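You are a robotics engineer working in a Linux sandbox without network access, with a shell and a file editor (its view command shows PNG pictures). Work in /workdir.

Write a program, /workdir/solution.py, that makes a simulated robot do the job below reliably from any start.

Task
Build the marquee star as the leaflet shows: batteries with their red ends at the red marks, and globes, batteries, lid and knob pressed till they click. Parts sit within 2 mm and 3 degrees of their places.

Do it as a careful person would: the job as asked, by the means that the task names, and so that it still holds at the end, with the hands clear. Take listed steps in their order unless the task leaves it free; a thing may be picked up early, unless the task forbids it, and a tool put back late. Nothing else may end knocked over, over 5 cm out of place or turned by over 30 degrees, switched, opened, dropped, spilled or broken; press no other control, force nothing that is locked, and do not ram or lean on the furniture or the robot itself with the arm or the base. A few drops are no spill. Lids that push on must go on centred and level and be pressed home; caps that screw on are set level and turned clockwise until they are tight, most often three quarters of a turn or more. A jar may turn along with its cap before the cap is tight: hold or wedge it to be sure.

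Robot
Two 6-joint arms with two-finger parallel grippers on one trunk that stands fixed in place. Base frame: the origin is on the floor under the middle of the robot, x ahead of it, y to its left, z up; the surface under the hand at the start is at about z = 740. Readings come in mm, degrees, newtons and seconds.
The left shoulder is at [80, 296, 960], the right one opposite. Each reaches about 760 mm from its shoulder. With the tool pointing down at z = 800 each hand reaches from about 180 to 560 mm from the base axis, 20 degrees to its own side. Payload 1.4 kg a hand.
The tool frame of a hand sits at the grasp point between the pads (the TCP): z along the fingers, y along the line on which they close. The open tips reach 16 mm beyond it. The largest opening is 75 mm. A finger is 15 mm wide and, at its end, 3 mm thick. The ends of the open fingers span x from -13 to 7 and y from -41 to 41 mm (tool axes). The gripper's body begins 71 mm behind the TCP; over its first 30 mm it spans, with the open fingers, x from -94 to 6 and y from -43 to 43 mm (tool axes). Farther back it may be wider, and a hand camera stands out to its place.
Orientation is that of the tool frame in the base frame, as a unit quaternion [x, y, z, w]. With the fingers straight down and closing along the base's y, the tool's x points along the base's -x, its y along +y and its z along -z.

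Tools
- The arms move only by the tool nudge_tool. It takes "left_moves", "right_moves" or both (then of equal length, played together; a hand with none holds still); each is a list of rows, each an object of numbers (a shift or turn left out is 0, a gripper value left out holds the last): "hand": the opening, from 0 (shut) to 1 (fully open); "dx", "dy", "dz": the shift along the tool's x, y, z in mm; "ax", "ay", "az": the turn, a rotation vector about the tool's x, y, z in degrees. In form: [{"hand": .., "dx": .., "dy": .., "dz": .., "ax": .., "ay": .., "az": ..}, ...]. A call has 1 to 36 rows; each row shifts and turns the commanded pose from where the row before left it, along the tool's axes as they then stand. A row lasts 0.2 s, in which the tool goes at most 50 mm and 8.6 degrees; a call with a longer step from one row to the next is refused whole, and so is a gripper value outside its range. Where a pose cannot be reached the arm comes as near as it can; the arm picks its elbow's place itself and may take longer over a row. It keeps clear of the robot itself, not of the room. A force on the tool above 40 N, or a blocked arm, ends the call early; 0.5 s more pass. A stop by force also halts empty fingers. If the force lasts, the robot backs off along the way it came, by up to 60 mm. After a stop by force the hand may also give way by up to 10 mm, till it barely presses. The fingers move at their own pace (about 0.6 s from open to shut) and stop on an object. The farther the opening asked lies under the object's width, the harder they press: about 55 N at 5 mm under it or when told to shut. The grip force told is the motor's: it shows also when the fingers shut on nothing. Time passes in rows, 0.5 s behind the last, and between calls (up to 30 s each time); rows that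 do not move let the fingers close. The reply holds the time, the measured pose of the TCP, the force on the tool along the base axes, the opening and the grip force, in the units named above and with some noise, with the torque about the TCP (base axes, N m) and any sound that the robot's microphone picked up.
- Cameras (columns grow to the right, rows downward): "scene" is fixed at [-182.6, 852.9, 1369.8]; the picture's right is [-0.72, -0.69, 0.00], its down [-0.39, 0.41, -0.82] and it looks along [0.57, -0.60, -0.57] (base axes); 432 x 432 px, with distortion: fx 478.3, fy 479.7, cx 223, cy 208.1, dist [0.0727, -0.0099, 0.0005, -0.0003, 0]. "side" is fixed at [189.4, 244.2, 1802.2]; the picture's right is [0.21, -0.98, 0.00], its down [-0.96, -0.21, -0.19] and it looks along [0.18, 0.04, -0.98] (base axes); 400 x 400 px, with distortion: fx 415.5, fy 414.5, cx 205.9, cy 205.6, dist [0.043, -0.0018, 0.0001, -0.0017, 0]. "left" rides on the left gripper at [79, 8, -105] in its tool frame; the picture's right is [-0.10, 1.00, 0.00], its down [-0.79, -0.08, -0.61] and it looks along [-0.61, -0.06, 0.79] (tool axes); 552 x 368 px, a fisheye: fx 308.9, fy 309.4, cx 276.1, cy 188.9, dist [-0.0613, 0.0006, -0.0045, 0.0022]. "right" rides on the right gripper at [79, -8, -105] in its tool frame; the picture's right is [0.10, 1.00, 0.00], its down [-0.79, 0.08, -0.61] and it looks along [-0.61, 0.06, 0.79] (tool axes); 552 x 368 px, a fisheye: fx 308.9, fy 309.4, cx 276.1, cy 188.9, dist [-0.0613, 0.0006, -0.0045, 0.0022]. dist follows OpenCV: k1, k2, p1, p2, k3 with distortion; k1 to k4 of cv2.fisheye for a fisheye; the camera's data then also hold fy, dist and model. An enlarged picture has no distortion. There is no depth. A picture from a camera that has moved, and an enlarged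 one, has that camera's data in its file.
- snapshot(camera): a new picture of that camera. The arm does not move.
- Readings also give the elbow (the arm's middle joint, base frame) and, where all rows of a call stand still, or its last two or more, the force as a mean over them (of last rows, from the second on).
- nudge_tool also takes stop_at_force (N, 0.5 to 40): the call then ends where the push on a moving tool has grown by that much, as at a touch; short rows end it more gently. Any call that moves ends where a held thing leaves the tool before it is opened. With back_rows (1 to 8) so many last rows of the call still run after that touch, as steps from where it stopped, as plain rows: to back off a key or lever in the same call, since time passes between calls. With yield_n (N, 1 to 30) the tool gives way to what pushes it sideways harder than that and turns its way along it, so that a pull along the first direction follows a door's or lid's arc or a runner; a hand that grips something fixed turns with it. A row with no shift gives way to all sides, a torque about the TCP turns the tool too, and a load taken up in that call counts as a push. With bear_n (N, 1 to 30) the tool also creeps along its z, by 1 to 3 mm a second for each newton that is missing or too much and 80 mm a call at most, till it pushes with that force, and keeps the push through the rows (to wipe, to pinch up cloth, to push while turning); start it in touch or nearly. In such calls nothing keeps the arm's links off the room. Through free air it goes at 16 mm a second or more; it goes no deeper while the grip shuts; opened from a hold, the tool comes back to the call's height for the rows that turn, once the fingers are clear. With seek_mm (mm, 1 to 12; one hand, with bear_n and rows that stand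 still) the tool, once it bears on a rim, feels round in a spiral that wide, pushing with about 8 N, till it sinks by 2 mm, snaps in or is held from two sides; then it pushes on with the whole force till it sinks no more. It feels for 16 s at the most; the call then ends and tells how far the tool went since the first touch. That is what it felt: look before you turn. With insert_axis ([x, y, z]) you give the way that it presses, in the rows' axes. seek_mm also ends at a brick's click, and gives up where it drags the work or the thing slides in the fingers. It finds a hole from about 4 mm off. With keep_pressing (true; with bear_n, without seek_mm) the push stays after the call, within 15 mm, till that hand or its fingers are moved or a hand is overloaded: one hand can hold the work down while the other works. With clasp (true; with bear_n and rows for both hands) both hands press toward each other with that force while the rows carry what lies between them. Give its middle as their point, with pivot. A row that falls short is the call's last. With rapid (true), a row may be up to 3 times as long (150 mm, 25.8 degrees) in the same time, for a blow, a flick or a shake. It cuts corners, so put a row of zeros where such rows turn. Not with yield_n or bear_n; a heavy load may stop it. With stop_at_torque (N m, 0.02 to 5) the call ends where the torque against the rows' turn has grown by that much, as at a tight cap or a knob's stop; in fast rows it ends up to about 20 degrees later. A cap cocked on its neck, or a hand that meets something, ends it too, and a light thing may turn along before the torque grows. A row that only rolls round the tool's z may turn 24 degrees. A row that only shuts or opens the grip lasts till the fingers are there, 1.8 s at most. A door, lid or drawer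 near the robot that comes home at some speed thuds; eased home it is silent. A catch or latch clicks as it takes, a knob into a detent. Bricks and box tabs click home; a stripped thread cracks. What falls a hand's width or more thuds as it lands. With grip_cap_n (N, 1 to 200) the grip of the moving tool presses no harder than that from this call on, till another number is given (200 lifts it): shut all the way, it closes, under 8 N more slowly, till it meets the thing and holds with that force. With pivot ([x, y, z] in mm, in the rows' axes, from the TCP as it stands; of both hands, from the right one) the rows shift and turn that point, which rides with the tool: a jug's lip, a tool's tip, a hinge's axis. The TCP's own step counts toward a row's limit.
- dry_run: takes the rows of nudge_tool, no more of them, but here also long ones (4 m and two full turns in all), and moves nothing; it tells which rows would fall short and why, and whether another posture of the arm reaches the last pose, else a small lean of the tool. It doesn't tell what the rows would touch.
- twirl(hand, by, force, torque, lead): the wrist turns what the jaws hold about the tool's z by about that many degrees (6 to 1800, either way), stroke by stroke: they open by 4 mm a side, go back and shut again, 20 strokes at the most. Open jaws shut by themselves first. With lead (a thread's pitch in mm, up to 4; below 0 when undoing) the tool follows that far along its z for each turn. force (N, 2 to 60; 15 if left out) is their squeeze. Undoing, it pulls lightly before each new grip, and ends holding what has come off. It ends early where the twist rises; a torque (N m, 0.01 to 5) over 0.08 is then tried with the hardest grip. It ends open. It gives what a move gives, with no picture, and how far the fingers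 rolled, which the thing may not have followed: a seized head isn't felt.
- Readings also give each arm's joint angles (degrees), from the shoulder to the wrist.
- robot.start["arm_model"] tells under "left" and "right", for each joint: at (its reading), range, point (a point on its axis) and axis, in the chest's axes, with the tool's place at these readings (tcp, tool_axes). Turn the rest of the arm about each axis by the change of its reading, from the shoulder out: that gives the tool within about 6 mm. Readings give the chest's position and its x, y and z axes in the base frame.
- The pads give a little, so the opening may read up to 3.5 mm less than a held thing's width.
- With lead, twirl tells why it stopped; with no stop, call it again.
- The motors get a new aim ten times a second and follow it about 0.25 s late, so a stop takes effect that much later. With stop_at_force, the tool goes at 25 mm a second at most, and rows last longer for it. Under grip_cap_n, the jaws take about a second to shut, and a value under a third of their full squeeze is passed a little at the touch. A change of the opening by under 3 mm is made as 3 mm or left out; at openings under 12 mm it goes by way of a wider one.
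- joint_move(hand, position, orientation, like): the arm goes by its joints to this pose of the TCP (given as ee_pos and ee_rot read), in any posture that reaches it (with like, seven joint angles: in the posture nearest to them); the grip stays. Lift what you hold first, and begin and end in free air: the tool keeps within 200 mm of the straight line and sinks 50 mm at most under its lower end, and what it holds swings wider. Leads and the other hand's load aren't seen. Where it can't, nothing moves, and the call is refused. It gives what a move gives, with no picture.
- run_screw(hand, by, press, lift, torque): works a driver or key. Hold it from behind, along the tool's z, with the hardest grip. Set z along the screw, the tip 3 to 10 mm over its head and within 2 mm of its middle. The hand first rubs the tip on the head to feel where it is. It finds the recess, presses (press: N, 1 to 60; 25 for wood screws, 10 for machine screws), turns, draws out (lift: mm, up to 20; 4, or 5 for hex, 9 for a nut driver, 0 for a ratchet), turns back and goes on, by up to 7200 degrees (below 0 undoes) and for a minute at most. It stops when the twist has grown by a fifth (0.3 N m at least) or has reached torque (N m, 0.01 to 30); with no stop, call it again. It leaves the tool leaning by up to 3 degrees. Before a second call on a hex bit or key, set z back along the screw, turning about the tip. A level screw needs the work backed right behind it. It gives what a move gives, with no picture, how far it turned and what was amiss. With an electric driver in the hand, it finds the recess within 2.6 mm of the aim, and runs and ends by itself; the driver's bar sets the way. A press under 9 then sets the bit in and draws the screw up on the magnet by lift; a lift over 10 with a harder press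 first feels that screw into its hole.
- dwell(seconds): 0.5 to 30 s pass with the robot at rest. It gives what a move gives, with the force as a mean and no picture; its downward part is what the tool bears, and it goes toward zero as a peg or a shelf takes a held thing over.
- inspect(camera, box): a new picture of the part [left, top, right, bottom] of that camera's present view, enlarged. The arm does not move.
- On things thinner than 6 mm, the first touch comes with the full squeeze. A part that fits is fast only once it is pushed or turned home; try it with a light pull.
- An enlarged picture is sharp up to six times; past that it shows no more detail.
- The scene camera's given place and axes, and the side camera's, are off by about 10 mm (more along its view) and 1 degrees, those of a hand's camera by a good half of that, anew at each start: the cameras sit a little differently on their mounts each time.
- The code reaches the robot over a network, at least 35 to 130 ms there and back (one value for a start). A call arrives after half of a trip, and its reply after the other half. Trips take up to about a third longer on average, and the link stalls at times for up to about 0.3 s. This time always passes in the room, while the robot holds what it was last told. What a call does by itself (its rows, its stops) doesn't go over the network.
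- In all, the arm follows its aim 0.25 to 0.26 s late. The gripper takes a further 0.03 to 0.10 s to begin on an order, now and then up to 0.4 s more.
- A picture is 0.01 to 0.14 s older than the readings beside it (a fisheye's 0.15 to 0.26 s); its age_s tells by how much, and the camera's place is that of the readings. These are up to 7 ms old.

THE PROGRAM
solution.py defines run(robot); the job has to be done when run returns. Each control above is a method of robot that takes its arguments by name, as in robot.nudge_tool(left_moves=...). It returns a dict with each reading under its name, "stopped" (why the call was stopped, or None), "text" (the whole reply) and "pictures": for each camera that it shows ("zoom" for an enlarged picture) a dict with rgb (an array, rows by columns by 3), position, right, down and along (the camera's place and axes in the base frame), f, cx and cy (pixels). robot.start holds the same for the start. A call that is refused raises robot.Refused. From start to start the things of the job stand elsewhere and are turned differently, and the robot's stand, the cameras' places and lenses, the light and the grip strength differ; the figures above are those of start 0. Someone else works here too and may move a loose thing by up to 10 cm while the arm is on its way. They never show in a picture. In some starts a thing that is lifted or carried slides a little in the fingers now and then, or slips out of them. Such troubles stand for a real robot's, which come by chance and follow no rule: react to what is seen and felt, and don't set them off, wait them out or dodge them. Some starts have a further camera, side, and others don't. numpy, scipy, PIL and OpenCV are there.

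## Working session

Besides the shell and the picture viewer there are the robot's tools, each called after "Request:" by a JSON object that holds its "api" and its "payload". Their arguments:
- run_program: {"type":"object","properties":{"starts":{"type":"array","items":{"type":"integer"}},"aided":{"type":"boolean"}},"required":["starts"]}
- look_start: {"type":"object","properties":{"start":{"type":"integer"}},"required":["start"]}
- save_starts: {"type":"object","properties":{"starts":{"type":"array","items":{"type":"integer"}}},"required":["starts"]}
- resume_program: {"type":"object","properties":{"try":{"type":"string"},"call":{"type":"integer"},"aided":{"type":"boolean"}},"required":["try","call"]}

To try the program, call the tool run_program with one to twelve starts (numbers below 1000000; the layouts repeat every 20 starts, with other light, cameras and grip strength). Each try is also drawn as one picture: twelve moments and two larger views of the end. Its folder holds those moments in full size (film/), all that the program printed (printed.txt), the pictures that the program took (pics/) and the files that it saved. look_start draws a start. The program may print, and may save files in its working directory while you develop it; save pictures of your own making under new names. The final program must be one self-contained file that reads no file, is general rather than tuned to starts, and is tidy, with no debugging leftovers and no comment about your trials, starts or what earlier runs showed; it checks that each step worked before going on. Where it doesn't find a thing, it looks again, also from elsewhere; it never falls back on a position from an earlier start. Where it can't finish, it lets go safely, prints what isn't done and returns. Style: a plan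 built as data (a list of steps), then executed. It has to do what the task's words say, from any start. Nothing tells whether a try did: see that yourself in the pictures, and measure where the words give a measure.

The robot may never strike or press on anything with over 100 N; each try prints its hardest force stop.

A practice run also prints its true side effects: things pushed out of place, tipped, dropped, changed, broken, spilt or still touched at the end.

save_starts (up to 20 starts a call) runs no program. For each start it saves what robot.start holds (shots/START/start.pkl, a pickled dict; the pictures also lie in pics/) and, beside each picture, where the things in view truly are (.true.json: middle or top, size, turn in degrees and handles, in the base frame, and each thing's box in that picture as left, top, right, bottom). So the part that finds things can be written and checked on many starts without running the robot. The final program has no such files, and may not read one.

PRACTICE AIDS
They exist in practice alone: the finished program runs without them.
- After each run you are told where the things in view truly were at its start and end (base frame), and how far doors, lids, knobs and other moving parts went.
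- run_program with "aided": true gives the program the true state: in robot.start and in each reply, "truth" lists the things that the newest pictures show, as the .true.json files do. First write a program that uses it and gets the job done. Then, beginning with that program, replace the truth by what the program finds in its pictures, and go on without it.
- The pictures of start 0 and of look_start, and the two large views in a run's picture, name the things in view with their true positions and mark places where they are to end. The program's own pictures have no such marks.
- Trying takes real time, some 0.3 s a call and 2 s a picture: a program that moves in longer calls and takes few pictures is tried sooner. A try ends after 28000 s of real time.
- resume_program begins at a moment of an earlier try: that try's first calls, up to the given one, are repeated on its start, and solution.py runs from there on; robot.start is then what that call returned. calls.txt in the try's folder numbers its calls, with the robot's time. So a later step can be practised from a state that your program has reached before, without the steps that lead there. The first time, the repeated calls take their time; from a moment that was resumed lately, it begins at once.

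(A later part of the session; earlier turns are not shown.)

```bash
cd /workdir && cat dev/m5*.py dev/m6*.py dev/m7*.py
```

```text
# ----------------------------------------------------------------------------
# Kinematics, for one set of joint angles or for many at once
# ----------------------------------------------------------------------------

SIDES = {'left': -1, 'right': 1}
SHOULDERS = {name: np.array([60.0, -300.0 * side, 960.0]) for name, side in SIDES.items()}
JOINT_LIMITS = np.array([[-120, -30, 24, -86, 15, -114], [120, 115, 165, 86, 165, 114]], float)
SHOULDER_OFFSET, UPPER_ARM, WRIST_LINK = 20.0, 264.0, 74.0
FOREARM, FOREARM_BEND = np.hypot(245, 60), np.arctan2(60, 245)
WRIST_TO_TOOL = np.array([44.0, 0.0, 166.3])


def tool_at(name, joints):
    side, q = SIDES[name], np.radians(joints).T
    yaw, forearm, pitch = side * q[0], q[1] + q[2] - FOREARM_BEND, q[1] + q[2] + q[3] - np.pi
    out = SHOULDER_OFFSET + UPPER_ARM * np.sin(q[1]) + FOREARM * np.sin(forearm) - WRIST_LINK * np.sin(pitch)
    up = UPPER_ARM * np.cos(q[1]) + FOREARM * np.cos(forearm) - WRIST_LINK * np.cos(pitch)
    wrist = Rotation.from_euler('YXZ', np.stack([pitch, side * (np.pi / 2 - q[4]), -side * q[5]], -1))
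    T = np.zeros((*np.shape(yaw), 4, 4))
    T[..., :3, :3] = (Rotation.from_rotvec(np.multiply.outer(yaw, UP)) * wrist).as_matrix() @ DOWN
    T[..., :3, 3] = SHOULDERS[name] + np.stack([out * np.cos(yaw), out * np.sin(yaw), up], -1)
    T[..., :3, 3] += T[..., :3, :3] @ WRIST_TO_TOOL
    T[..., 3, 3] = 1
    return T


def joints_for(name, T):
    """Beyond its reach the arm comes out stretched, which lies outside the joint limits."""
    side, R = SIDES[name], T[..., :3, :3]
    x, y, z = (T[..., :3, 3] - R @ WRIST_TO_TOOL - SHOULDERS[name]).T
    yaw = np.arctan2(y, x)
    M = Rotation.from_rotvec(np.multiply.outer(-yaw, UP)).as_matrix() @ R @ DOWN
    pitch, roll = np.arctan2(M[..., 0, 2], M[..., 2, 2]), -np.arcsin(np.clip(M[..., 1, 2], -1, 1))
    spin = np.arctan2(M[..., 1, 0], M[..., 1, 1])
    out, up = np.hypot(x, y) - SHOULDER_OFFSET + WRIST_LINK * np.sin(pitch), z + WRIST_LINK * np.cos(pitch)
    elbow = np.arccos(np.clip((out ** 2 + up ** 2 - UPPER_ARM ** 2 - FOREARM ** 2) / (2 * UPPER_ARM * FOREARM), -1, 1))
    second = np.arctan2(out, up) - np.arctan2(FOREARM * np.sin(elbow), UPPER_ARM + FOREARM * np.cos(elbow))
    third = elbow + FOREARM_BEND
    return np.degrees(np.stack([side * yaw, second, third, pitch + np.pi - second - third,
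                                np.pi / 2 - side * roll, -side * spin], -1))


def jacobian(name, joints, point=(0, 0, 0)):
    """The shift (mm) of a point that rides with the tool for a degree of each joint."""
    nudged = joints[..., None, :] + 0.01 * np.eye(7, 6)
    points = (tool_at(name, nudged.reshape(-1, 6)) @ [*point, 1])[:, :3].reshape(*nudged.shape[:-1], 3)
    return (points[..., :6, :] - points[..., 6:, :]).swapaxes(-1, -2) / 0.01


def sag(joints):
    """What the links droop beyond the motors' readings under their own weight (degrees)."""
    q = np.radians(joints)
    return np.multiply.outer(np.sin(q[..., 1]), [0, 0.57, 0, 0, 0, 0]) + np.multiply.outer(
        np.sin(q[..., 1:4].sum(-1)), [0, 0, 0.3, 0.8, 0, 0])


def raised(T, height):
    return shifted(T, height * UP)


# ----------------------------------------------------------------------------
# What is known of the things, and how the hand can get at them
# ----------------------------------------------------------------------------

HOVER = 40.0
SLACK = 9.0         # how much wider than a part the fingers open


def grasps(width, spots, depths, leans=range(-36, 37, 6), skews=(0,), cost=0.0):
    """Tool poses in a part's frame: each spot (a pose) lies between the pads, a depth beyond the TCP.

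    Each comes with the part's width there and what it costs beyond a plain grasp.
    """
    return [(width, spot @ pose(R=ry(lean) @ DOWN @ rz(skew)) @ pose([0, 0, -depth]),
             cost + abs(skew) / 12 + (abs(lean) > 120))
            for spot in spots for depth in depths for lean in leans for skew in skews]


def spun(at, angles):
    return np.array([pose(at, rz(angle)) for angle in angles])


def wall_spots():
    notch = polar(55.5, 54)
    walls = [unit(polar(104.5, 54 + k) - notch) for k in (-36, 36)]
    return [spot for wall in walls for along in (20, 28)
            for spot in spun([*(notch + along * wall), 20], heading(wall) + np.array([0, 180]))]


class Kind:
    """period is the turn about z after which it looks the same, 0 for round things; rest the height of its origin
    over what it lies on; entry the height over its seat at which it begins to go in."""

    def __init__(self, name, solids, period=360, rest=0.0, entry=0.0, holds=()):
        self.name, self.solids, self.period, self.rest, self.entry = name, solids, period, rest, entry
        self.widths, self.grasps, self.costs = (np.array([hold[k] for hold in holds]) for k in range(3))
        self.twins = spun((0, 0, 0), np.arange(0, 360, period or 10))
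        self.points = np.concatenate([solid.points for solid in solids])
        self.radius = np.linalg.norm(self.points[:, :2], axis=1).max()
        self.small = self.radius < 60


BOARD = Kind('backboard', backboard())
TRAY = Kind('tray', tray(), 180)
HOLDERS = Kind('holders', holders())
STAND = Kind('stand', stand())
LEAFLET = Kind('leaflet', leaflet())
SHIRT = Kind('shirt', shirt(), 180)
FAR_HALF = Kind('far half', [Solid([(x, y, z) for x, z in ((470, 0), (850, 0), (600, 270), (850, 270))
                                    for y in (-300, 650)], 'white')])
LINER = Kind('liner', liner(), 72, entry=13, holds=grasps(24, spun((0, 0, 12), range(0, 72, 12)), [11]))
RIM = Kind('rim', rim(), 72, entry=9.5, holds=grasps(3.6, wall_spots(), [10]))
GLOBES = PINK_GLOBE, WHITE_GLOBE = [
    Kind(f'{paint} globe', globe(paint), 0, 12.3, 8, grasps(24.6, [np.eye(4)], [9, 12], range(-180, 180, 5))
         + grasps(24.6, [np.eye(4)], [12], [-130, -110, -90, -70, -50, 50, 70, 90, 110, 130], (-30, -15, 15, 30))
         + grasps(29.9, [pose([0, 0, -2.65], rx(angle)) for angle in (90, -90)], [12], [0], cost=1))
    for paint in ('pink', 'white')]
BATTERY = Kind('battery', battery(), 360, 7.1, 8.5,
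               grasps(50, spun((0, 0, 0), (90, 270)), [12]) + grasps(50, spun((0, 0, 0), (90, 270)), [14], cost=1)
               + grasps(14.2, spun((0, 0, 0), (0, 180)), [12.5], cost=6))
LID = Kind('lid', lid(), 180, entry=6,
           holds=grasps(6, spun((0, 0, 15), [0]), [12, 14]) + grasps(26, spun((0, 0, 15), [90]), [12, 14]))
KNOB = Kind('knob', knob(), 0, entry=9, holds=grasps(18, spun((0, 0, 10), [0]), [10, 13]))
SUPPORTS = (BOARD, TRAY)
FIXTURES = (*SUPPORTS, LEAFLET)


class Thing:
    """seat is its pose on the backboard once it is built in, origin the tool's pose when it was last picked up;
    necks tells for a globe how likely each direction of its axis is."""

    def __init__(self, kind, place):
        self.kind, self.place, self.seat, self.origin, self.necks = kind, place, None, None, np.zeros(1)

    @property
    def position(self):
        return self.place[:3, 3]

    @property
    def body(self):
        return self.kind.solids, self.place


def cells(points):
    """Indices into the height map, which has a cell for each square millimetre."""
    index = np.clip(np.rint(points[..., :2] - WORKTOP[0]), 0, WORKTOP[1] - WORKTOP[0] - 1).astype(np.int32)
    return index[..., 0], index[..., 1]


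@functools.lru_cache(64)
def relief(kind, place_bytes):
    """The heights of a thing's solids, each with the window of the height map that it covers."""
    place, patches = np.frombuffer(place_bytes).reshape(4, 4), []
    for solid in kind.solids:
        window = tuple(slice(max(i.min() - 1, 0), i.max() + 1) for i in cells(apply(place, solid.points)))
        x, y = np.mgrid[window]
        eyes = apply(inv(place), np.stack([x + WORKTOP[0, 0], y + WORKTOP[0, 1], np.full(x.shape, 2e3)], -1))
        patches.append((window, 2e3 - solid.depths(eyes, -place[2, :3])))
    return patches


def disc(radius):
    return (np.hypot(*np.mgrid[-radius:radius + 1, -radius:radius + 1]) <= radius + 0.3).astype(np.uint8)


class Ground:
    """The height of whatever stands on the table."""

    def __init__(self, things):
        self.heights = {0: np.full((WORKTOP[1] - WORKTOP[0]).astype(int), TABLE, np.float32)}
        for thing in things:
            for window, heights in relief(thing.kind, thing.place.tobytes()):
                self.heights[0][window] = np.maximum(self.heights[0][window], heights)

    def under(self, points, margin=0):
        if margin not in self.heights:
            self.heights[margin] = cv2.dilate(self.heights[0], disc(margin))
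        return self.heights[margin][cells(points)]

    def gaps(self, tools, points, margins):
        """For each margin and tool pose, how high the tool's points pass over what lies within that margin."""
        placed = points @ tools[:, :3, :3].transpose(0, 2, 1) + tools[:, None, :3, 3]
        return [(placed[..., 2] - self.under(placed, margin)).min(1) for margin in margins]


def body_gap(tools, points):
    """How far the tool's points stay from the robot's own stand and shoulders."""
    x, y, z = np.moveaxis(points @ tools[:, :3, :3].transpose(0, 2, 1) + tools[:, None, :3, 3], -1, 0)
    return np.minimum(np.maximum(x - 161, z - 860), np.hypot(x - 60, np.abs(y) - 300) - 44).min(1)


def strain(arm, tools, width, ground, spare=0.0, pressing=False):
    """How awkward each tool pose is; inf where the arm can't take it or the hand would hit something.

    A plan keeps something to spare for the corrections that come with a closer look; with less than nothing
    to spare the fingertips may touch down. To press, the arm must be able to aim well beyond the pose.
    """
    flat, points, least, spare = tools.reshape(-1, 4, 4), hand_points(width), 2 * spare - 0.5, max(spare, 0)
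    costs, tilt = np.full(len(flat), np.inf), np.degrees(np.arccos(np.clip(-flat[:, 2, 2], -1, 1)))
    left = np.flatnonzero((tilt < 56 - 5 * spare) & (np.abs(flat[:, 2, 1]) < 0.3 - 0.1 * spare))
    if len(left):
        joints = arm.joints_for(flat[left])
        room = np.minimum(arm.room(joints), arm.room(arm.joints_for(raised(flat[left], HOVER + 12))))
        left, joints, room = (a[room.min(1) > 5 * spare - 2] for a in (left, joints, room))
    if len(left):
        tight, loose = ground.gaps(flat[left], points, (1, 5))
        wide, = ground.gaps(flat[left], points[points[:, 2] < -25], (8,))
        own = np.minimum(body_gap(tool_at(arm.name, joints - arm.bias), points[::3]), body_gap(flat[left], points[::3]) + 7)
        blind = np.clip(14 - body_gap(flat[left], SIGHT_LINE), 0, 20)
        steep = flat[left, 2, :3] @ unit(SIGHT_LINE[0] - SIGHT_LINE[-1])
        cost = ((tilt[left] / 35) ** 2 + 8 * np.abs(flat[left, 2, 1]) + 2 * (np.maximum(1 - room / 20, 0) ** 2).sum(1)
                + (np.maximum(70 - joints[:, 2], 0) / 13) ** 2 + 9 * np.maximum(0.55 - steep, 0) ** 2
                + 0.25 * np.clip(4 - loose, 0, 10) + 0.15 * np.clip(8 - wide, 0, 15) + 0.15 * np.maximum(15 - own, 0)
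                + 0.15 * blind)
        if pressing:
            aims = joints + arm.give(joints, -15 * UP)
            cost += np.clip(2 - body_gap(tool_at(arm.name, aims - arm.bias), points[::3]), 0, 10)
            cost += np.clip(-arm.room(aims).min(1), 0, 6)
        costs[left] = np.where((tight > least) & (own > 3 * spare - 3), cost, np.inf)
        for tool in arm.failures:
            costs[left] += 3 * (np.abs((flat[left] - tool)[:, :3] / [0.2, 0.2, 0.2, 15]).max((1, 2)) < 1)
    return costs.reshape(tools.shape[:-2])


def free_spots(things, kind, ground):
    """Level places with room for a part, on a tray or on the table between the trays and the backboard."""
    supports = [apply(t.place, t.kind.points)[:, :2] for t in things if t.kind in SUPPORTS]
    sides = ConvexHull(np.concatenate(supports)).equations
    grid = np.mgrid[150:650:6, -350:350:6].reshape(2, -1).T
    grid = grid[(grid @ sides[:, :2].T + sides[:, 2]).max(1) < -kind.radius]
    floor, room = ground.under(grid), np.zeros(len(grid))
    for level in (TABLE, TABLE + FELT):
        flat = (np.abs(ground.heights[0] - level) < 1).astype(np.uint8)
        room = np.maximum(room, cv2.distanceTransform(flat, cv2.DIST_L2, 5)[cells(grid)])
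    spots = []
    for i in np.argsort(-room):
        if room[i] > np.linalg.norm(kind.points, axis=1).max() + 3 and all(norm(grid[i] - spot[:2]) > 45 for spot in spots):
            spots.append(np.array([*grid[i], floor[i]]))
    return spots


def resting_places(kind, spots):
    if kind in GLOBES:
        attitudes = [pose([0, 0, 17.6])] + [pose([0, 0, kind.rest], rz(yaw) @ ry(90)) for yaw in range(0, 360, 45)]
    else:
        attitudes = spun((0, 0, kind.rest), np.arange(0, kind.period or 1, 30))
    return [pose(spot) @ attitude for spot in spots for attitude in attitudes]


@dataclass
class Leg:
    """One carry: the arm takes the part at one tool pose and lets it go at another, for good if it is the last."""
    arm: object
    width: float
    grasp: np.ndarray
    take: np.ndarray
    put: np.ndarray
    last: bool
    cost: float
    spare: float


def first_leg(arms, things, part, seat, spare):
    """The first leg of the easiest way to bring a part to its seat, by way of places where it is set down."""
    kind, ground = part.kind, Ground([t for t in things if t is not part])

    def holds(place, pressing=False):
        tools = place @ kind.twins[:, None] @ kind.grasps
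        costs = np.tile(kind.costs / 2, (len(arms), len(kind.twins), 1))
        for (a, arm), width in itertools.product(enumerate(arms), set(kind.widths)):
            alike = kind.widths == width
            costs[a][:, alike] += strain(arm, tools[:, alike], width + SLACK, ground, spare, pressing)
        return costs.min(1), tools[costs.argmin(1), np.arange(len(kind.grasps))]

    def set_downs(place, costs, tools):
        """A globe that is let go leaning a little rocks upright by itself."""
        if kind not in GLOBES or place[2, 2] < 0.9:
            return costs, tools
        depths, ways = np.linalg.norm(kind.grasps[:, :3, 3], axis=1), kind.grasps[:, 2, :3]
        lean = np.degrees(np.arccos(np.clip(ways @ ways.T, -1, 1)))
        extra = np.where((lean < 21) & (np.abs(depths - depths[:, None]) < 0.1), (lean / 14) ** 2, np.inf)
        total = costs[:, None] + extra
        return total.min(2), np.take_along_axis(tools, total.argmin(2)[..., None, None], 1)

    (start, takes), (end, puts) = holds(part.place), holds(seat, kind.small)
    total, last = start + 1.5 * end, True
    if total.min() > 3.5 and np.isfinite(start).any() and kind.small:
        places = resting_places(kind, free_spots(things, kind, ground))
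        again = [holds(place) for place in places]
        down = [set_downs(place, *hold) for place, hold in zip(places, again)]
        taking, putting = (np.array([costs.ravel() for costs, _ in table]) for table in (again, down))
        remaining = 3 + (taking + 1.5 * end.ravel()).min(1) if places else []
        onward = [3 + (costs + putting + remaining[:, None]).min() for costs in taking]
        for place, (costs, tools), rest in zip(places, down, np.minimum(remaining, onward)):
            by_way = start + costs + rest + 0.003 * norm(place[:3, 3] - part.position)
            if by_way.min() < total.min():
                total, puts, last = by_way, tools, False
    a, g = np.unravel_index(total.argmin(), total.shape)
    return Leg(arms[a], kind.widths[g], kind.grasps[g], takes[a, g], puts[a, g], last, total[a, g], spare)


# ----------------------------------------------------------------------------
# An arm. Its joints are soft and stick, so rows are worked out joint by joint
# ----------------------------------------------------------------------------

OPEN, EMPTY = 75.0, 1.0
TOUCH = 4.0                                                    # a force (N) that friction doesn't account for
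DEAD_BAND = np.array([0.25, 0.65, 0.4, 0.35, 0.38, 0.35])      # degrees that a moving joint trails its aim
STIFFNESS = np.array([1200, 1100, 1200, 400, 200, 200])        # N mm a degree
ARCHES = [size * np.array(way) for size in (0, 2, 4, 7, 10, 14, 20, 28) for way in ([0, -1, 0, 1, 0, 0], [0, 0, -1.5, 1.5, 0, 0])]
PARKED = np.array([-55, 5, 105, 70, 90, 0])


class Trouble(Exception):
    """Something did not go as planned; the step begins again with a look."""


class Blocked(Trouble):
    """No hand can get at a part as things lie."""


def camera_of(picture):
    axes = np.array([picture[axis] for axis in ('right', 'down', 'along')]).T
    return pose(picture['position'], Rotation.from_matrix(axes).as_matrix())


class Arm:
    """bias is what the true joint angles have over their readings, shift how far the whole arm then lies off,
    trim what its height errs beyond that where it is now, and mount the camera's pose in the tool's frame."""

    def __init__(self, robot, name):
        self.robot, self.name, self.bias, self.shift, self.load = robot, name, np.zeros(6), np.zeros(3), None
        self.sightings, self.fingertips, self.failures, self.trim, self.clicks = [], [], [], 0.0, 0
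        self.read(robot.start)
        self.aim = self.readings.copy()
        self.lens = View(robot.start['pictures'][name])
        self.mount = self.told_mount = inv(self.tool) @ camera_of(robot.start['pictures'][name])

    @property
    def joints(self):
        return self.readings + self.bias

    @property
    def tool(self):
        return self.tool_at(self.joints)

    @property
    def camera(self):
        return self.tool @ self.mount

    def tool_at(self, joints):
        return shifted(tool_at(self.name, joints), self.shift + self.trim * UP)

    def joints_for(self, tool):
        return joints_for(self.name, shifted(tool, -self.shift - self.trim * UP))

    def room(self, joints):
        return np.minimum(joints - JOINT_LIMITS[0], JOINT_LIMITS[1] - joints) - np.abs(self.bias)

    def read(self, reply):
        angles = np.delete(reply[f'{self.name}_joint angles'], 2)
        J, miss = jacobian(self.name, angles), reply[f'{self.name}_ee_pos'] - tool_at(self.name, angles)[:3, 3]
        self.readings = angles + J.T @ np.linalg.solve(J @ J.T + 11 * np.eye(3), miss) + sag(angles)
        self.width = reply[f'{self.name}_width']
        self.force = np.array(reply.get(f'{self.name}_mean force', reply[f'{self.name}_wrist_force']))
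        if self.load:
            part, grasp = self.load
            part.place = self.tool @ inv(grasp)

    def call(self, control, **arguments):
        try:
            reply = getattr(self.robot, control)(**arguments)
        except self.robot.Refused as refusal:
            raise Trouble(f'a call was refused: {refusal}') from refusal
        self.clicks += 'snap' in reply['text'].partition('heard:')[2] or 'click' in reply['text'].partition('heard:')[2]
        return reply

    def follow(self, path, width=None):
        """Play one row for each set of joint angles."""
        if self.room(np.array(path)).min() < min(self.room(self.joints).min(), 0) - 6:
            raise Trouble('the arm cannot reach there')
        aims = np.vstack([self.aim, np.array(path) - self.bias])
        rows = [dict(zip(('dx', 'dy', 'dz', 'ax', 'ay', 'az'), untwist(inv(a) @ b).tolist()))
                for a, b in itertools.pairwise(tool_at(self.name, aims - sag(aims)))]
        if width is not None:
            rows[0]['hand'] = float(np.clip(width / OPEN, 0, 1))
        for first in range(0, len(rows), 36):
            reply = self.call('nudge_tool', **{f'{self.name}_moves': rows[first:first + 36]})
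            self.read(reply)
            short = re.search(r'out of reach.*?row (\d+)', reply['text'])
            if reply['stopped'] or short:
                pushing = not reply['stopped'] and norm(self.force) > TOUCH
                self.aim = aims[first + int(short[1]) - 1] if pushing else self.readings.copy()
                raise Trouble(reply['stopped'] or 'the arm fell short')
        self.aim = aims[-1]

    def hold(self, rows=2, width=None):
        self.follow([self.aim + self.bias] * rows, width)

    def steps(self, corners, pace):
        """Rows from the present aim through some joint angles, none longer than pace (mm)."""
        path = []
        for a, b in itertools.pairwise([self.aim + self.bias, *corners]):
            tools = self.tool_at(np.linspace(a, b, 9))
            longest = max(max(norm(B[:3, 3] - A[:3, 3]), 5.5 * turn_between(A, B)) for A, B in itertools.pairwise(tools))
            path += list(np.linspace(a, b, int(np.ceil(8 * longest / pace - 0.01)) + 1)[1:])
        return path

    def way(self, goal, ground):
        """Rows to some joint angles by the lowest arch that clears everything."""
        points = hand_points(self.width)
        if self.load:
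            part, grasp = self.load
            points = np.r_[points, apply(inv(grasp), part.kind.points)]
        arches = []
        for arch in ARCHES[1:]:
            corners = [self.joints, self.joints + arch, goal + arch, goal]
            path = np.concatenate([np.linspace(a, b, n) for (a, b), n in zip(itertools.pairwise(corners), (4, 60, 4))])
            tools, room = self.tool_at(path), self.room(path).min(1)
            gaps, = ground.gaps(tools, points, (14,))
            slack = [gaps[end] + 0.3 * np.linalg.norm(tools[:, :3, 3] - tools[end, :3, 3], axis=1) for end in (0, -1)]
            own = body_gap(tool_at(self.name, path - self.bias), points[::3])
            faults = [(np.minimum(np.minimum(*slack), 20) - 4 - gaps).max(), min(own[0], own[-1], 14) - 3 - own.min(),
                      5 * (min(room[0], room[-1], 0) - 1 - room.min())]
            arches.append((np.maximum(faults, 0).sum(), corners))
            if arches[-1][0] == 0:
                break
        return self.steps(min(arches, key=lambda arch: arch[0])[1][1:], 30 if self.load else 44)

    def travel(self, goal, ground, width=None):
        self.trim = 0.0
        self.follow(self.way(goal, ground) + [goal] * 3, width)
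        self.aim = self.readings + np.clip(self.aim - self.readings, -DEAD_BAND, DEAD_BAND)

    def descent(self, tool, height):
        """The joint angles along a plumb line down to a pose, and the lead that keeps the joints moving there."""
        heights = np.r_[np.arange(height, 9, -9), np.arange(min(height, 9), 0, -3), 0]
        line = self.joints_for(np.array([raised(tool, h) for h in heights]))
        side = np.where(self.joints_for(raised(tool, 4)) - line[-1] > 1e-6, -1, 1)
        return line, side * DEAD_BAND

    def approach(self, tool, height, ground=None, width=None):
        """Come down on a pose from a height, with a run-up, so that each joint always arrives from the same side."""
        line, lead = self.descent(tool, height)
        run_up = line[-1] - np.sign(lead) * np.maximum(np.sign(lead) * (line[-1] - line[0]), 0.6)
        path = self.way(run_up - lead, ground) if ground else self.steps([run_up - lead], 20)
        path += [run_up - lead, run_up + lead, (run_up + line[0]) / 2 + lead, *(line + lead), line[-1] + lead]
        self.follow(path + [path[-1]], width)
        if self.miss(tool)[2] > 3 and self.force[2] > TOUCH:
            raise Trouble('something is in the way of the hand')
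        lag = self.aim - self.readings - lead
        self.aim = self.aim - (1.0 if ground else 0.6) * lag

    def miss(self, tool, point=(0, 0, 0)):
        """By how much a point that rides with the tool is off from where it would be at that pose."""
        return apply(self.tool, point) - apply(tool, point)

    def settle(self, tool, height, within, point=(0, 0, 0), width=None, again=8, tries=5, limit=4):
        """Approach a pose till the hand has come to rest close enough to it."""
        for attempt in range(tries):
            self.approach(tool, height if attempt == 0 else again, width=width)
            miss = self.miss(tool, point)
            note(f'   settle {attempt} {miss} turn {turn_between(self.tool, tool):.2f}')
            if max(norm(miss[:2]), 0.5 * abs(miss[2])) < within * (1 + 0.25 * attempt):
                return
        if norm(miss) > limit:
            raise Trouble('the hand does not get to its place')

    def plumb(self, height, width=None):
        """Go straight up or down from where the hand is."""
        start, moved = self.joints, np.array([0, 1, 1, 1, 0, 0], bool)
        heights = np.linspace(0, 1, int(abs(height) / 6) + 3) ** (1.5 if height > 0 else 1) * height
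        line = self.joints_for(np.array([raised(self.tool, h) for h in heights]))
        lead = np.sign(line[1] - start) * DEAD_BAND
        path = np.where(moved, line + lead, self.aim + self.bias)
        self.follow([*self.steps([path[0]], 20), *path[1:], path[-1]], width)

    def touch(self):
        """Go on down in short steps till the hand no longer follows."""
        for _ in range(5):
            before = self.tool[2, 3]
            self.plumb(-7)
            note(f'   touch {before - self.tool[2, 3]:.1f} force {self.force}')
            if before - self.tool[2, 3] < 3:
                return

    def give(self, joints, force, point=(0, 0, 0)):
        """How far the joints' aims must lie ahead for a force (N, base axes) at a point that rides with the tool."""
        angles = np.degrees(force @ jacobian(self.name, joints, point)) / STIFFNESS
        return angles + DEAD_BAND * np.tanh(angles / DEAD_BAND)

    def bear(self, force, point=(0, 0, 0)):
        """Push down with a force (N), or relax if it is nought."""
        goal = self.joints + self.give(self.joints, -force * UP, point)
        self.follow([*self.steps([goal], 6 if force else 18), goal, goal])

    def press(self, point, forces, ceiling=np.inf):
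        """Push down harder and harder till a click is heard, unless the point stays above a height."""
        clicks = self.clicks
        with contextlib.suppress(Trouble):
            for force in forces:
                self.bear(force, point)
                note(f'bear {force} z {apply(self.tool, point)[2]:.1f} ceiling {ceiling:.1f} force {self.force}')
                if self.clicks > clicks or apply(self.tool, point)[2] > ceiling:
                    break
        self.bear(0)

    def grip(self, width):
        self.hold(5, width)

    def picture(self, points=None):
        """A picture from the hand, enlarged on some points if given, and its camera's pose."""
        if points is None:
            return View(self.call('snapshot', camera=self.name)['pictures'][self.name]), self.camera
        pixels = self.lens.project(apply(inv(self.camera), points))
        low, high = (np.clip(end, 0, self.lens.size) for end in (pixels.min(0), pixels.max(0)))
        least = 45 * self.lens.focal[0] / norm(np.mean(points, 0) - self.camera[:3, 3])
        half = np.clip(max((high - low).max() / 2, least), 46, self.lens.size / 2)
        middle = np.clip((low + high) / 2, half, self.lens.size - half)
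        box = np.r_[middle - half, middle + half].astype(int).tolist()
        return View(self.call('inspect', camera=self.name, box=box)['pictures']['zoom']), self.camera
```

```bash
cd /workdir && cat dev/m8*.py dev/harness.py dev/x1.py build.py tr.sh lg.sh
```

```text
# ----------------------------------------------------------------------------
# Finding the things, and learning how the arms err
# ----------------------------------------------------------------------------

STOCK = {BOARD: 1, LEAFLET: 1, TRAY: 2, LINER: 1, RIM: 1, BATTERY: 3, LID: 1, PINK_GLOBE: 2, WHITE_GLOBE: 3, KNOB: 1,
         SHIRT: 1}
PARTS = [kind for kind in STOCK if len(kind.grasps)]
NEAR_EDGE = 165.0
SEARCH_GRID = np.mgrid[150:700:30, -570:810:30, TABLE:TABLE + 1].reshape(3, -1).T
TIPS = np.array([[0, -OPEN / 2, 14], [0, OPEN / 2, 14]])
BOARD_MARKS = np.array([(*at, 12) for at in (*SOCKETS, *SLOTS, SHAFT, *(polar(100, a) for a in STAR_POINTS))])
ARM_SPREAD = np.array([0.5, 0.7, 0.7, 3.5, 2.0, 2.5, 1.5, 1.5, 1.5, 5, 5, 7, 0.6, 0.6, 0.6])
TILTS, BEARINGS = np.mgrid[0:181:3, 0:360:3].reshape(2, -1)
AXES = Rotation.from_euler('yz', np.c_[TILTS, BEARINGS], degrees=True).apply(UP)
ODDITY = np.where((TILTS > 12) & (TILTS < 72), 9, 0.25 * np.minimum(np.minimum(2 * TILTS, np.abs(TILTS - 90)), 24))
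HOME = np.array([0, 12, 87, 75, 95, 10])        # the posture in which an arm's TCP is where it is read


def around(points, margin):
    return np.concatenate([points + margin * step for step in np.r_[np.eye(3), -np.eye(3)]])


def hand_mask(arm):
    """Where the open hand hides the view of its own camera."""
    columns, rows = arm.lens.size // 4
    pixels = np.mgrid[:rows, :columns].reshape(2, -1).T[:, ::-1] * 4 + 1.5
    hit = cast(hand_bodies(inv(arm.mount), OPEN), arm.lens.rays(pixels)).reshape(rows, columns) >= 0
    return cv2.resize(cv2.dilate(hit.astype(np.uint8), np.ones((5, 5))), arm.lens.size) > 0


def lookouts(arm, ground):
    """Joint angles at which the hand is high and free."""
    tools = np.array([pose([*SHOULDERS[arm.name][:2] + polar(reach, bearing), z], rz(bearing + yaw) @ ry(lean) @ DOWN)
                      for reach in (230, 300, 380, 450) for bearing in range(-60, 61, 20) for z in (850, 940)
                      for yaw in (-90, -45, 0, 45, 90) for lean in (15, -10, -35, -60)])
    joints, points = arm.joints_for(tools), hand_points(OPEN)[::3]
    lowest = (tools[:, 2, :3] @ points.T).min(1) + tools[:, 2, 3]
    return joints[(arm.room(joints).min(1) > 5) & (ground.gaps(tools, points, (25,))[0] > 25)
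                  & (body_gap(tools, points) > 25) & (lowest > TABLE + 80)]


def sights(arm, joints, points):
    """How well each point is seen from each set of joint angles, from 0 to 1."""
    cameras = arm.tool_at(joints) @ arm.mount
    lines = points - cameras[:, None, :3, 3]
    local, distance = lines @ cameras[:, :3, :3], np.linalg.norm(lines, axis=2)
    pixels = arm.lens.project(local)
    seen = arm.lens.holds(pixels, 15)
    seen[seen] = ~hand_mask(arm)[tuple(pixels[seen].astype(int).T[::-1])]
    steep, central = -lines[..., 2] / distance, local[..., 2] / distance
    return seen * np.minimum(280 / distance, 1) ** 2 * np.clip(3 * steep - 1.3, 0, 1) * np.clip(3 * central - 1.5, 0, 1)


def calibrate(arms, board):
    """Fit the arms' biases and mounts, and the backboard's place, to what the cameras saw. Gives that place."""
    def errors(x):
        for arm, own in zip(arms, x[3:].reshape(2, -1)):
            read, true = tool_at(arm.name, HOME + np.array([0 * own[:6], own[:6]]))[:, :3, 3]
            yield arm, own[:6], read - true + own[6:9], arm.told_mount @ twist(own[9:])

    def misses(x):
        middle, parts = pose([0, -40, 0]), [x[3:] / np.tile(ARM_SPREAD, 2)]
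        back = inv(board @ pose([*x[:2], 0], rz(x[2])) @ middle)
        for arm, bias, shift, mount in errors(x):
            parts += [untwist(back @ pose(shift) @ tool_at(arm.name, readings + bias) @ mount @ seen @ middle)
                      / [0.8, 0.8, 0.8, 0.3, 0.3, 0.2] for readings, seen in arm.sightings]
            parts += [(apply(mount, seen) - TIPS).ravel() / 0.4 for seen in arm.fingertips]
        return np.concatenate(parts)

    result = least_squares(misses, least_squares(misses, np.zeros(33)).x, loss='soft_l1', f_scale=2.0)
    for arm, bias, shift, mount in errors(result.x):
        arm.bias, arm.shift, arm.mount = bias, shift, mount
    note(f'calibration {result.x[3:18]} {result.x[18:]} rms {np.sqrt(np.mean(result.fun ** 2)):.2f}')
    return board @ pose([*result.x[:2], 0], rz(result.x[2]))


def convincing(kind, fit, expected=False):
    share, length = {SHIRT: (0.38, 2), LEAFLET: (0.7, 1.2), RIM: (0.65, 2), TRAY: (0.85, 2.6),
                     WHITE_GLOBE: (0.76, 3), BATTERY: (0.7, 3.5)}.get(kind, (0.7, 3))
    return (fit.share > share - 0.07 * expected and fit.length > (length - expected) * kind.radius
            and fit.hue_miss < (0.3 if kind.small else 0.6) + 0.15 * expected)


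def lying(centre, tilt, bearing):
    return pose(centre, rz(bearing) @ ry(tilt))


def levelled(place, height):
    return pose([*place[:2, 3], height], rz(heading(place[:3, 0])))


class Bench:
    """The two arms and what they have found."""

    def __init__(self, robot):
        self.arms, self.things, self.cleared = [Arm(robot, name) for name in SIDES], [], False
        self.lost = []      # the things that are no longer where they were last seen

    def found(self, *kinds):
        return [thing for thing in self.things if thing.kind in kinds]

    def seated(self):
        return [thing for thing in self.things if thing.seat is not None]

    def loose(self, kind):
        return [thing for thing in self.found(kind) if thing.seat is None]

    def missing(self, kinds):
        return [kind for kind in kinds if len(self.found(kind)) < STOCK[kind]]

    @property
    def board(self):
        return self.found(BOARD)[0]

    def ground(self):
        """Till the leaflet has been looked for, the far half of the table counts as taken."""
        held = [arm.load[0] for arm in self.arms if arm.load]
        things = [thing for thing in self.things if thing not in held]
        return Ground(things if self.cleared else things + [Thing(FAR_HALF, pose([0, 0, TABLE]))])

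    def use(self, arm):
        """Only one arm works at a time; the other waits at its own side."""
        for other in self.arms:
            if other is not arm and np.abs(other.joints - PARKED).max() > 8:
                other.travel(PARKED, self.ground(), OPEN)
        return arm

    def fit(self, arm, shot, solids, guess, spread, reach, but=(), axes=np.eye(3)):
        others = [t.body for t in self.things if t not in but] + hand_bodies(arm.tool, arm.width)
        fit = Fit(*shot, solids, guess, spread, others, reach, axes)
        if 0.3 < fit.share < 0.8:
            again = Fit(*shot, solids, fit.place, spread, others, reach / 2, axes)
            fit = again if again.support > fit.support else fit
        return fit

    def fit_globe(self, arm, shot, kind, guess, reach, but):
        """First the ball, then the way its neck points, from this picture and what was known before."""
        ball = max((self.fit(arm, shot, kind.solids[:1], shifted(guess, step), [reach, reach, 3, 1, 1, 1], reach, but)
                    for step in around(np.zeros((1, 3)), reach)[[0, 1, 2, 3, 4]] * [1, 1, 0]), key=lambda fit: fit.support)
        centre, (view, camera) = ball.place[:3, 3], shot
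        necks = neck_evidence(view, apply(inv(camera), centre), AXES @ camera[:3, :3])
        necks += sum(np.maximum(thing.necks - thing.necks.max(), -14) for thing in but)
        best = np.argmax(necks - ODDITY)
        note(f'neck {necks[best]:.1f} tilt {TILTS[best]} bearing {BEARINGS[best]} upright {necks[0]:.1f} rival {(necks - ODDITY)[AXES @ AXES[best] < 0.85].max():.1f}')
        guess = lying(centre, TILTS[best] * (TILTS[best] > 15), BEARINGS[best])
        fit = self.fit(arm, shot, kind.solids, guess, [2, 2, 2, 1, 1, 1], 2, but)
        fit.place, fit.necks = pose(fit.place[:3, 3], guess[:3, :3]), necks
        fit.share = max(fit.share, (fit.share + ball.share) / 2)
        return fit

    def on_tray(self, point):
        return any((np.abs(apply(inv(tray.place), point)[:2]) < (127, 137)).all() for tray in self.found(TRAY))

    def on_board(self, point):
        return Ground([self.board]).under(point) > TABLE + 1

    def level(self, kind, place):
        """The height at which a part's origin rests there."""
        point = place[:3, 3]
        floor = TABLE + FELT * self.on_tray(point)
        if self.on_board(point):
            floor = Ground([self.board, *self.seated()]).under(point, 3)
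        elif kind is LINER and self.on_tray(point):
            return min((floor + 20, floor + 26), key=lambda height: abs(height - point[2]))
        elif kind is BATTERY and self.on_tray(point):
            cradles = [at for holder in self.found(HOLDERS) for at in apply(holder.place, np.c_[CRADLES, [20] * 3])]
            floor += 7 * (not cradles or any(norm(at - point) < 15 for at in cradles))
        return floor + (NECK_END if kind in GLOBES and place[2, 2] > 0.9 else kind.rest)

    def rested(self, kind, place, camera):
        """A place moved along the line of sight to the height at which such a thing would lie there."""
        if kind in FIXTURES:
            return levelled(place, TABLE)
        line = place[:3, 3] - camera[:3, 3]
        return shifted(place, line * (self.level(kind, place) - place[2, 3]) / line[2])

    def fit_resting(self, arm, shot, kind, guess, reach, but=()):
        if kind in GLOBES:
            return self.fit_globe(arm, shot, kind, guess, reach, but)
        height, tilt = {LINER: (4, 4), BATTERY: (4, 2), LEAFLET: (1, 1), SHIRT: (5, 1)}.get(kind, (2, 1))
        return self.fit(arm, shot, kind.solids, guess, [reach, reach, height, tilt, tilt, 10], reach, but)

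    def candidates(self, arm, shot, kind):
        """Places in a whole picture at which a thing of this kind may lie."""
        if kind is LEAFLET:
            return [self.board.place @ pose([0, y, 0], rz(yaw)) for y in range(130, 260, 25) for yaw in (-8, 0, 8)]
        floors = {'table': TABLE}
        if kind not in (*SUPPORTS, SHIRT):
            floors['felt'] = TABLE + FELT + {LINER: 23, BATTERY: 7}.get(kind, 0)
        if kind.small and self.seated():
            floors['gold'] = TABLE + 14
        return [place for backdrop, floor in floors.items() for _, place in
                scan(*shot, kind.solids[:1] if kind in GLOBES else kind.solids, kind.period, floor + kind.rest, backdrop,
                     hand_mask(arm), 14 if kind.small else 4) if place[0, 3] > NEAR_EDGE]

    def taken(self, kind, place, camera):
        """Whether something known already accounts for what is seen at a place."""
        if not kind.small:
            rivals = self.found(kind, *SUPPORTS) if kind in (*SUPPORTS, SHIRT) else self.found(kind)
            return any(norm(t.position - place[:3, 3]) < 170 for t in rivals)
        rivals = [t for t in self.things if t.kind.small or t.kind in (LEAFLET, SHIRT)]
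        bodies = [(t.kind.solids, shifted(t.place, -camera[:3, 3])) for t in rivals]
        marks = [t.position for t in self.things if t.kind.small or t.kind is LINER]
        marks += [] if self.seated() else list(apply(self.board.place, BOARD_MARKS[:9]))
        middle = apply(place, [0, 0, 0 if kind.rest else 8])
        return (cast(bodies, unit(middle - camera[:3, 3])[None])[0] >= 0
                or min(norm((mark - middle)[:2]) for mark in marks) < 13)

    def examine(self, arm, wanted):
        """Take a picture, and check on an enlarged one whatever looks like a thing that is still missing."""
        shot = arm.picture()
        for kind in self.missing(wanted):
            reach, solids = np.clip(kind.radius / 5, 5, 22), kind.solids[:1] if kind in GLOBES else kind.solids
            height = 12 if kind is BOARD and not arm.sightings else 3
            fits = [self.fit(arm, shot, solids, place, [reach, reach, height, height / 4, height / 4, 10], reach)
                    for place in self.candidates(arm, shot, kind) if not self.taken(kind, place, shot[1])]
            tried = []
            for rough in sorted(fits, key=lambda fit: -fit.support):
                at = rough.place[:3, 3]
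                if (rough.share > (0.35 if kind is SHIRT else 0.5) and rough.length > 1.5 * kind.radius and rough.hue_miss < 0.5
                        and len(tried) < 3 and self.missing([kind])
                        and all(norm(at - other) > 10 for other in tried) and not self.taken(kind, rough.place, shot[1])
                        and not self.confirm(arm, kind, rough.place)):
                    tried.append(at)

    def confirm(self, arm, kind, place):
        shot = arm.picture(around(apply(place, kind.points[kind.points[:, 2] < 100]), 14))
        if kind not in FIXTURES:
            place = self.rested(kind, place @ pose(R=ry(90 * (kind in GLOBES))), shot[1])
        guesses = place @ spun((0, 0, 0), (0, 90) if kind is TRAY else [0])
        fit = max((self.fit_resting(arm, shot, kind, guess, np.clip(kind.radius / 10, 4, 14)) for guess in guesses),
                  key=lambda fit: fit.support)
        good = convincing(kind, fit)
        note(f'confirm {kind.name} {good} share {fit.share:.2f} length {fit.length:.0f} hue {fit.hue_miss:.2f} at {fit.place[:3, 3]}', fit=fit)
        if good:
            self.things.append(Thing(kind, self.rested(kind, fit.place, shot[1])))
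            self.things[-1].necks = fit.necks
        return good

    def search(self, wanted, middles, spread, looks):
        """Look from wherever the most is left to see round some middles, till all that is wanted is found."""
        weights = np.exp(-0.5 * (((SEARCH_GRID[:, :2] - np.reshape(middles, (-1, 1, 2))) / spread) ** 2).sum(2)).max(0)
        visited = []
        while self.missing(wanted) and len(visited) < looks:
            options, ground = [], self.ground()
            for arm in self.arms:
                joints = lookouts(arm, ground)
                seen = sights(arm, joints, SEARCH_GRID)
                worth = seen @ weights / (1 + np.abs(joints - arm.joints).max(1) / 500)
                for earlier in (at for who, at in visited if who is arm):
                    worth *= 1 - 0.8 * np.exp(-np.abs(joints - earlier).max(1) / 30)
                options.append((worth.max(), arm, joints[worth.argmax()], seen[worth.argmax()]))
            _, arm, joints, seen = max(options, key=lambda option: option[0])
            self.use(arm).travel(joints, ground, OPEN)
            note(f'look from {arm.name} {arm.tool[:3, 3]} for {[k.name for k in self.missing(wanted)]}')
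            self.examine(arm, wanted)
            weights *= 1 - 0.85 * seen
            visited.append((arm, joints))

    def learn(self, arm):
        """Look at the backboard and the fingertips from several sides to learn where the hand truly is."""
        joints = lookouts(arm, self.ground())
        seen = sights(arm, joints, apply(self.board.place, BOARD_MARKS)).mean(1)
        joints, apart = joints[seen > 0.5 * seen.max()], 1e3 * seen[seen > 0.5 * seen.max()] / seen.max()
        for _ in range(11):
            goal = joints[apart.argmax()]
            apart = np.minimum(apart, np.linalg.norm((joints - goal) * [1, 1, 1, 1, 1, 0.5], axis=1))
            self.use(arm).approach(arm.tool_at(goal), 9, self.ground(), OPEN)
            doubt = (30, 16, 10)[min(len(arm.sightings), 2)]
            shot = arm.picture(around(apply(self.board.place, BOARD_MARKS), doubt + 10))
            fit = max((self.fit(arm, shot, BOARD.solids, shifted(self.board.place, step), [30, 30, 30, 4, 4, 4], doubt,
                                [self.board]) for step in around(np.zeros((1, 3)), doubt / 3)), key=lambda f: f.support)
            note(f'board from {arm.name}: share {fit.share:.2f} length {fit.length:.0f} off {untwist(inv(self.board.place) @ fit.place)}', fit=fit)
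            if fit.share < 0.7 or fit.length < 450:
                continue
            arm.sightings.append((arm.readings, inv(arm.camera) @ fit.place))
            if len(arm.sightings) > 1 and len(arm.fingertips) < 2:
                arm.fingertips += self.fingertips(arm)
            self.board.place = calibrate(self.arms, self.board.place)
            if len(arm.sightings) >= 6 and arm.fingertips:
                return
        raise Trouble(f'the {arm.name} camera gets no clear view of the backboard and the fingertips')

    def fingertips(self, arm):
        """Where the open fingertips are in the camera's frame; nothing if they don't stand out."""
        solids = [Solid(s.points + [0, side * arm.width / 2, 0], s.paint, s.traced)
                  for side in (-1, 1) for s in FINGERS[side]]
        shot, others = arm.picture(around(apply(arm.tool, TIPS), 16)), [t.body for t in self.things]
        fit = max((Fit(*shot, solids, arm.tool @ pose(step), [8, 8, 8, 1, 1, 2], others, 10, arm.tool[:3, :3])
                   for step in around(np.zeros((1, 3)), 4)), key=lambda f: f.support)
        note(f'fingertips share {fit.share:.2f} length {fit.length:.0f} {untwist(inv(arm.tool) @ fit.place)}', fit=fit)
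        return [apply(inv(arm.camera) @ fit.place, TIPS)] if fit.share > 0.8 else []

    def survey(self):
        for arm in self.arms:
            if self.missing([BOARD]):
                self.examine(arm, [BOARD])
        self.search([BOARD], (400, 150), (200, 250), 8)
        if self.missing([BOARD]):
            raise Trouble('the backboard is not in sight')
        for arm in self.arms:
            self.learn(arm)
        self.search([LEAFLET], apply(self.board.place, [0, 190, 0])[:2], (40, 170), 5)
        self.cleared = True
        self.search([TRAY], self.board.position[:2], (120, 420), 10)
        trays = np.array([tray.position[:2] for tray in self.found(TRAY)])
        self.search(PARTS, trays if len(trays) else self.board.position[:2], (110, 130), 10)
        self.furnish()

    def furnish(self):
        """The holders lie in the tray that has the batteries; a shirt matters only near a part off the trays."""
        batteries = np.array([thing.position[:2] for thing in self.found(BATTERY)]).reshape(-1, 1, 2)
        for place in (tray.place @ twin for tray in self.found(TRAY) for twin in TRAY.twins):
            cradles = apply(place, [(*at, 0) for at in CRADLES])[:, :2]
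            if (np.linalg.norm(batteries - cradles, axis=2) < 10).sum() >= 2:
                self.things.append(Thing(HOLDERS, place))
        for tray in self.found(TRAY):
            if any(norm(tray.position - rim.position) < 60 for rim in self.found(RIM)):
                self.things.append(Thing(STAND, tray.place))
        strays = [part.position[:2] for part in self.things if part.kind.small and not self.on_tray(part.position)]
        if strays:
            self.search([SHIRT], max(strays, key=lambda at: norm(at - self.board.position[:2])), (120, 120), 1)




# ---- dev harness
import builtins, pickle, time, traceback
np.set_printoptions(precision=2, suppress=True, linewidth=220)
_out=open('out.txt','w'); _n=[0]; _log=[]; _t=[0.0]; _t0=time.time()
def print(*a): builtins.print(*a,file=_out,flush=True)
_run=run
def note(text, fit=None):
    tag=''
    if fit is not None and fit.length:
        view,camera=fit.shot; _n[0]+=1; tag=f' [f{_n[0]:03d}]'
        im=(255*(view.image/255.)**0.7).astype(np.uint8)[:,:,::-1].copy()
        for u,ok in zip(view.project(apply(inv(camera)@fit.place,fit.outline.points)),fit.good): cv2.circle(im,tuple(np.int32((u+.5)*8-4)),7,(0,255,0) if ok else (0,0,255),-1,cv2.LINE_AA,3)
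        cv2.putText(im,text[:60],(3,im.shape[0]-6),cv2.FONT_HERSHEY_SIMPLEX,0.5,(0,255,255),1,cv2.LINE_AA)
        cv2.imwrite(f'f{_n[0]:03d}.jpg',im,[cv2.IMWRITE_JPEG_QUALITY,85])
        _log.append(('fit',dict(n=_n[0],text=text,camera=camera,place=fit.place,call=_calls[0]),None))
    print(f'{_calls[0]:4d} {_t[0]:6.1f} {text}{tag}')
_calls=[0]
class _Spy:
    def __init__(s,r): s._r=r; s.start=r.start; s.Refused=r.Refused
    def __getattr__(s,name):
        def f(**kw):
            r=getattr(s._r,name)(**kw); _calls[0]+=1; _t[0]=r.get('time_s',_t[0])
            _log.append((name,kw,{k:(v if k!='pictures' else {a:{c:d for c,d in b.items() if c!='rgb'}|dict(jpg=cv2.imencode('.jpg',b['rgb'],[cv2.IMWRITE_JPEG_QUALITY,95,cv2.IMWRITE_JPEG_SAMPLING_FACTOR,cv2.IMWRITE_JPEG_SAMPLING_FACTOR_444])[1]) for a,b in v.items()}) for k,v in r.items()}))
            odd=[l for l in r['text'].split('\n') if not l.startswith(('time_s','left_','right_','chest','left j','right j')) and 'of its own' not in l]
            odd=[l for l in odd if not l.startswith(('truth','stops so far'))]
            if odd and name=='nudge_tool': note('REPLY '+' / '.join(odd))
            return r
        return f
_KINDS={k.name:k for k in [*STOCK,HOLDERS,STAND]}
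def dump(bench,name='state'):
    bench.arms[0].robot.dwell(seconds=0.5)
    arms=[{k:v for k,v in vars(a).items() if k not in('robot','load','lens')}|dict(lens=vars(a.lens)|dict(image=None),load=a.load and (bench.things.index(a.load[0]),a.load[1])) for a in bench.arms]
    pickle.dump(dict(things=[(t.kind.name,t.place,t.seat) for t in bench.things],arms=arms,calls=_calls[0]),open(name+'.pkl','wb'))
    note(f'CHECKPOINT {name}')
def restore(robot):
    import base64
    sts=[pickle.loads(base64.b64decode(x)) for x in _STATE]; S=robot.start
    def off(st):
        if 'left_ee_pos' in S: return sum(norm(tool_at(d['name'],d['readings'])[:3,3]-S[d['name']+'_ee_pos']) for d in st['arms'])
        return min(norm((tool_at(d['name'],d['readings'])@d['told_mount'])[:3,3]-p['position']) for d in st['arms'] for p in S['pictures'].values())
    st=min(sts,key=off); print('restored, off',off(st)); b=Builder.__new__(Builder); b.things=[]; b.lost=[]; b.arms=[]; b.cleared=True; _calls[0]=st['calls']
    for n,p,s in st['things']: t=Thing(_KINDS[n],p); t.seat=s; b.things.append(t)
    for d in st['arms']:
        a=Arm.__new__(Arm); a.trim=0.0; a.failures=[]; a.clicks=0; vars(a).update(d); a.robot=robot; a.lens=View.__new__(View); vars(a.lens).update(d['lens']); a.load=d['load'] and (b.things[d['load'][0]],d['load'][1]); b.arms.append(a)
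    return b
def run(robot):
    try: main(_Spy(robot))
    except BaseException: print(traceback.format_exc()); builtins.print(traceback.format_exc().strip().split('\n')[-1])
    print('real',time.time()-_t0,'cpu',time.process_time())
    pickle.dump(_log,open('log.pkl','wb'))
def main(robot):
    if _STATE: b=restore(robot)
    else:
        b=Builder(robot); b.survey(); dump(b,'c0')
        for t in b.things: print(t.kind.name,t.position,'yaw %.0f'%heading(t.place[:3,0]),'axis',t.place[:3,2])
    todo=[s for s in PLAN if not any(norm(t.seat[:3,3]-s.seat[:3,3])<6 and t.kind is s.kind for t in b.seated())]
    try:
        while todo:
            step=b.carry_out([s for s in todo if s.stage==todo[0].stage]); todo.remove(step); i=11-len(todo)
            note(f'DONE {i} {step.title}'); dump(b,f'c{i+1}')
    finally:
        b.withdraw()
    builtins.print('all steps done')
import sys,glob,base64,pickle
s=''.join(open(f).read() for f in sorted(glob.glob('dev/m[0-9]*.py')))
if len(sys.argv)>1:
    s+=open('dev/harness.py').read()+open(f'dev/{sys.argv[1]}.py').read()
    raws=[open(f'runs/{f}.pkl','rb').read() for f in sys.argv[2:]]
    s+=f'\n_STATE={[base64.b64encode(raw) for raw in raws]!r}\n'
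    for f,raw in zip(sys.argv[2:],raws): print(f,'resume at call',pickle.loads(raw)['calls'])
open('solution.py','w').write(s); compile(s,'solution.py','exec'); print(len(s.splitlines()),'lines')
import builtins,symtable
_t=symtable.symtable(s,'s','exec'); defs=set(dir(builtins))|{x.get_name() for x in _t.get_symbols() if x.is_assigned() or x.is_imported() or x.is_namespace()}
def walk(tb):
    for x in tb.get_symbols():
        if x.is_global() and x.is_referenced() and x.get_name() not in defs: print('UNDEFINED',x.get_name(),tb.get_name())
    for c in tb.get_children(): walk(c)
walk(_t)
#!/bin/bash
# tr.sh run : troubles in short
for d in runs/$1*; do echo "== $d"; grep -v "^ *[0-9]* *[0-9.]* \(  \|[a-zL]\|CHECK\)" $d/out.txt | grep -v "yaw.*axis\|^ *File\|^    \|^$\|heard: snap$\|REPLY stops so far[^/]*$\|heard: snap . stops\|Traceback\|first touch" | sed 's/^ *\([0-9]*\) *[0-9.]* DONE \([0-9]*\).*/D\2@\1/' | cut -c1-${2:-170} | uniq -c | sed 's/^ *1 //' | tr '\n' '|' ; echo; done
#!/bin/bash
# lg.sh run [from-pattern] 
sed -n "/${2:-.}/,\$p" runs/$1/out.txt | cut -c1-${3:-150} | grep -v "^ *File\|^    [a-z~]\|^ *~"
```

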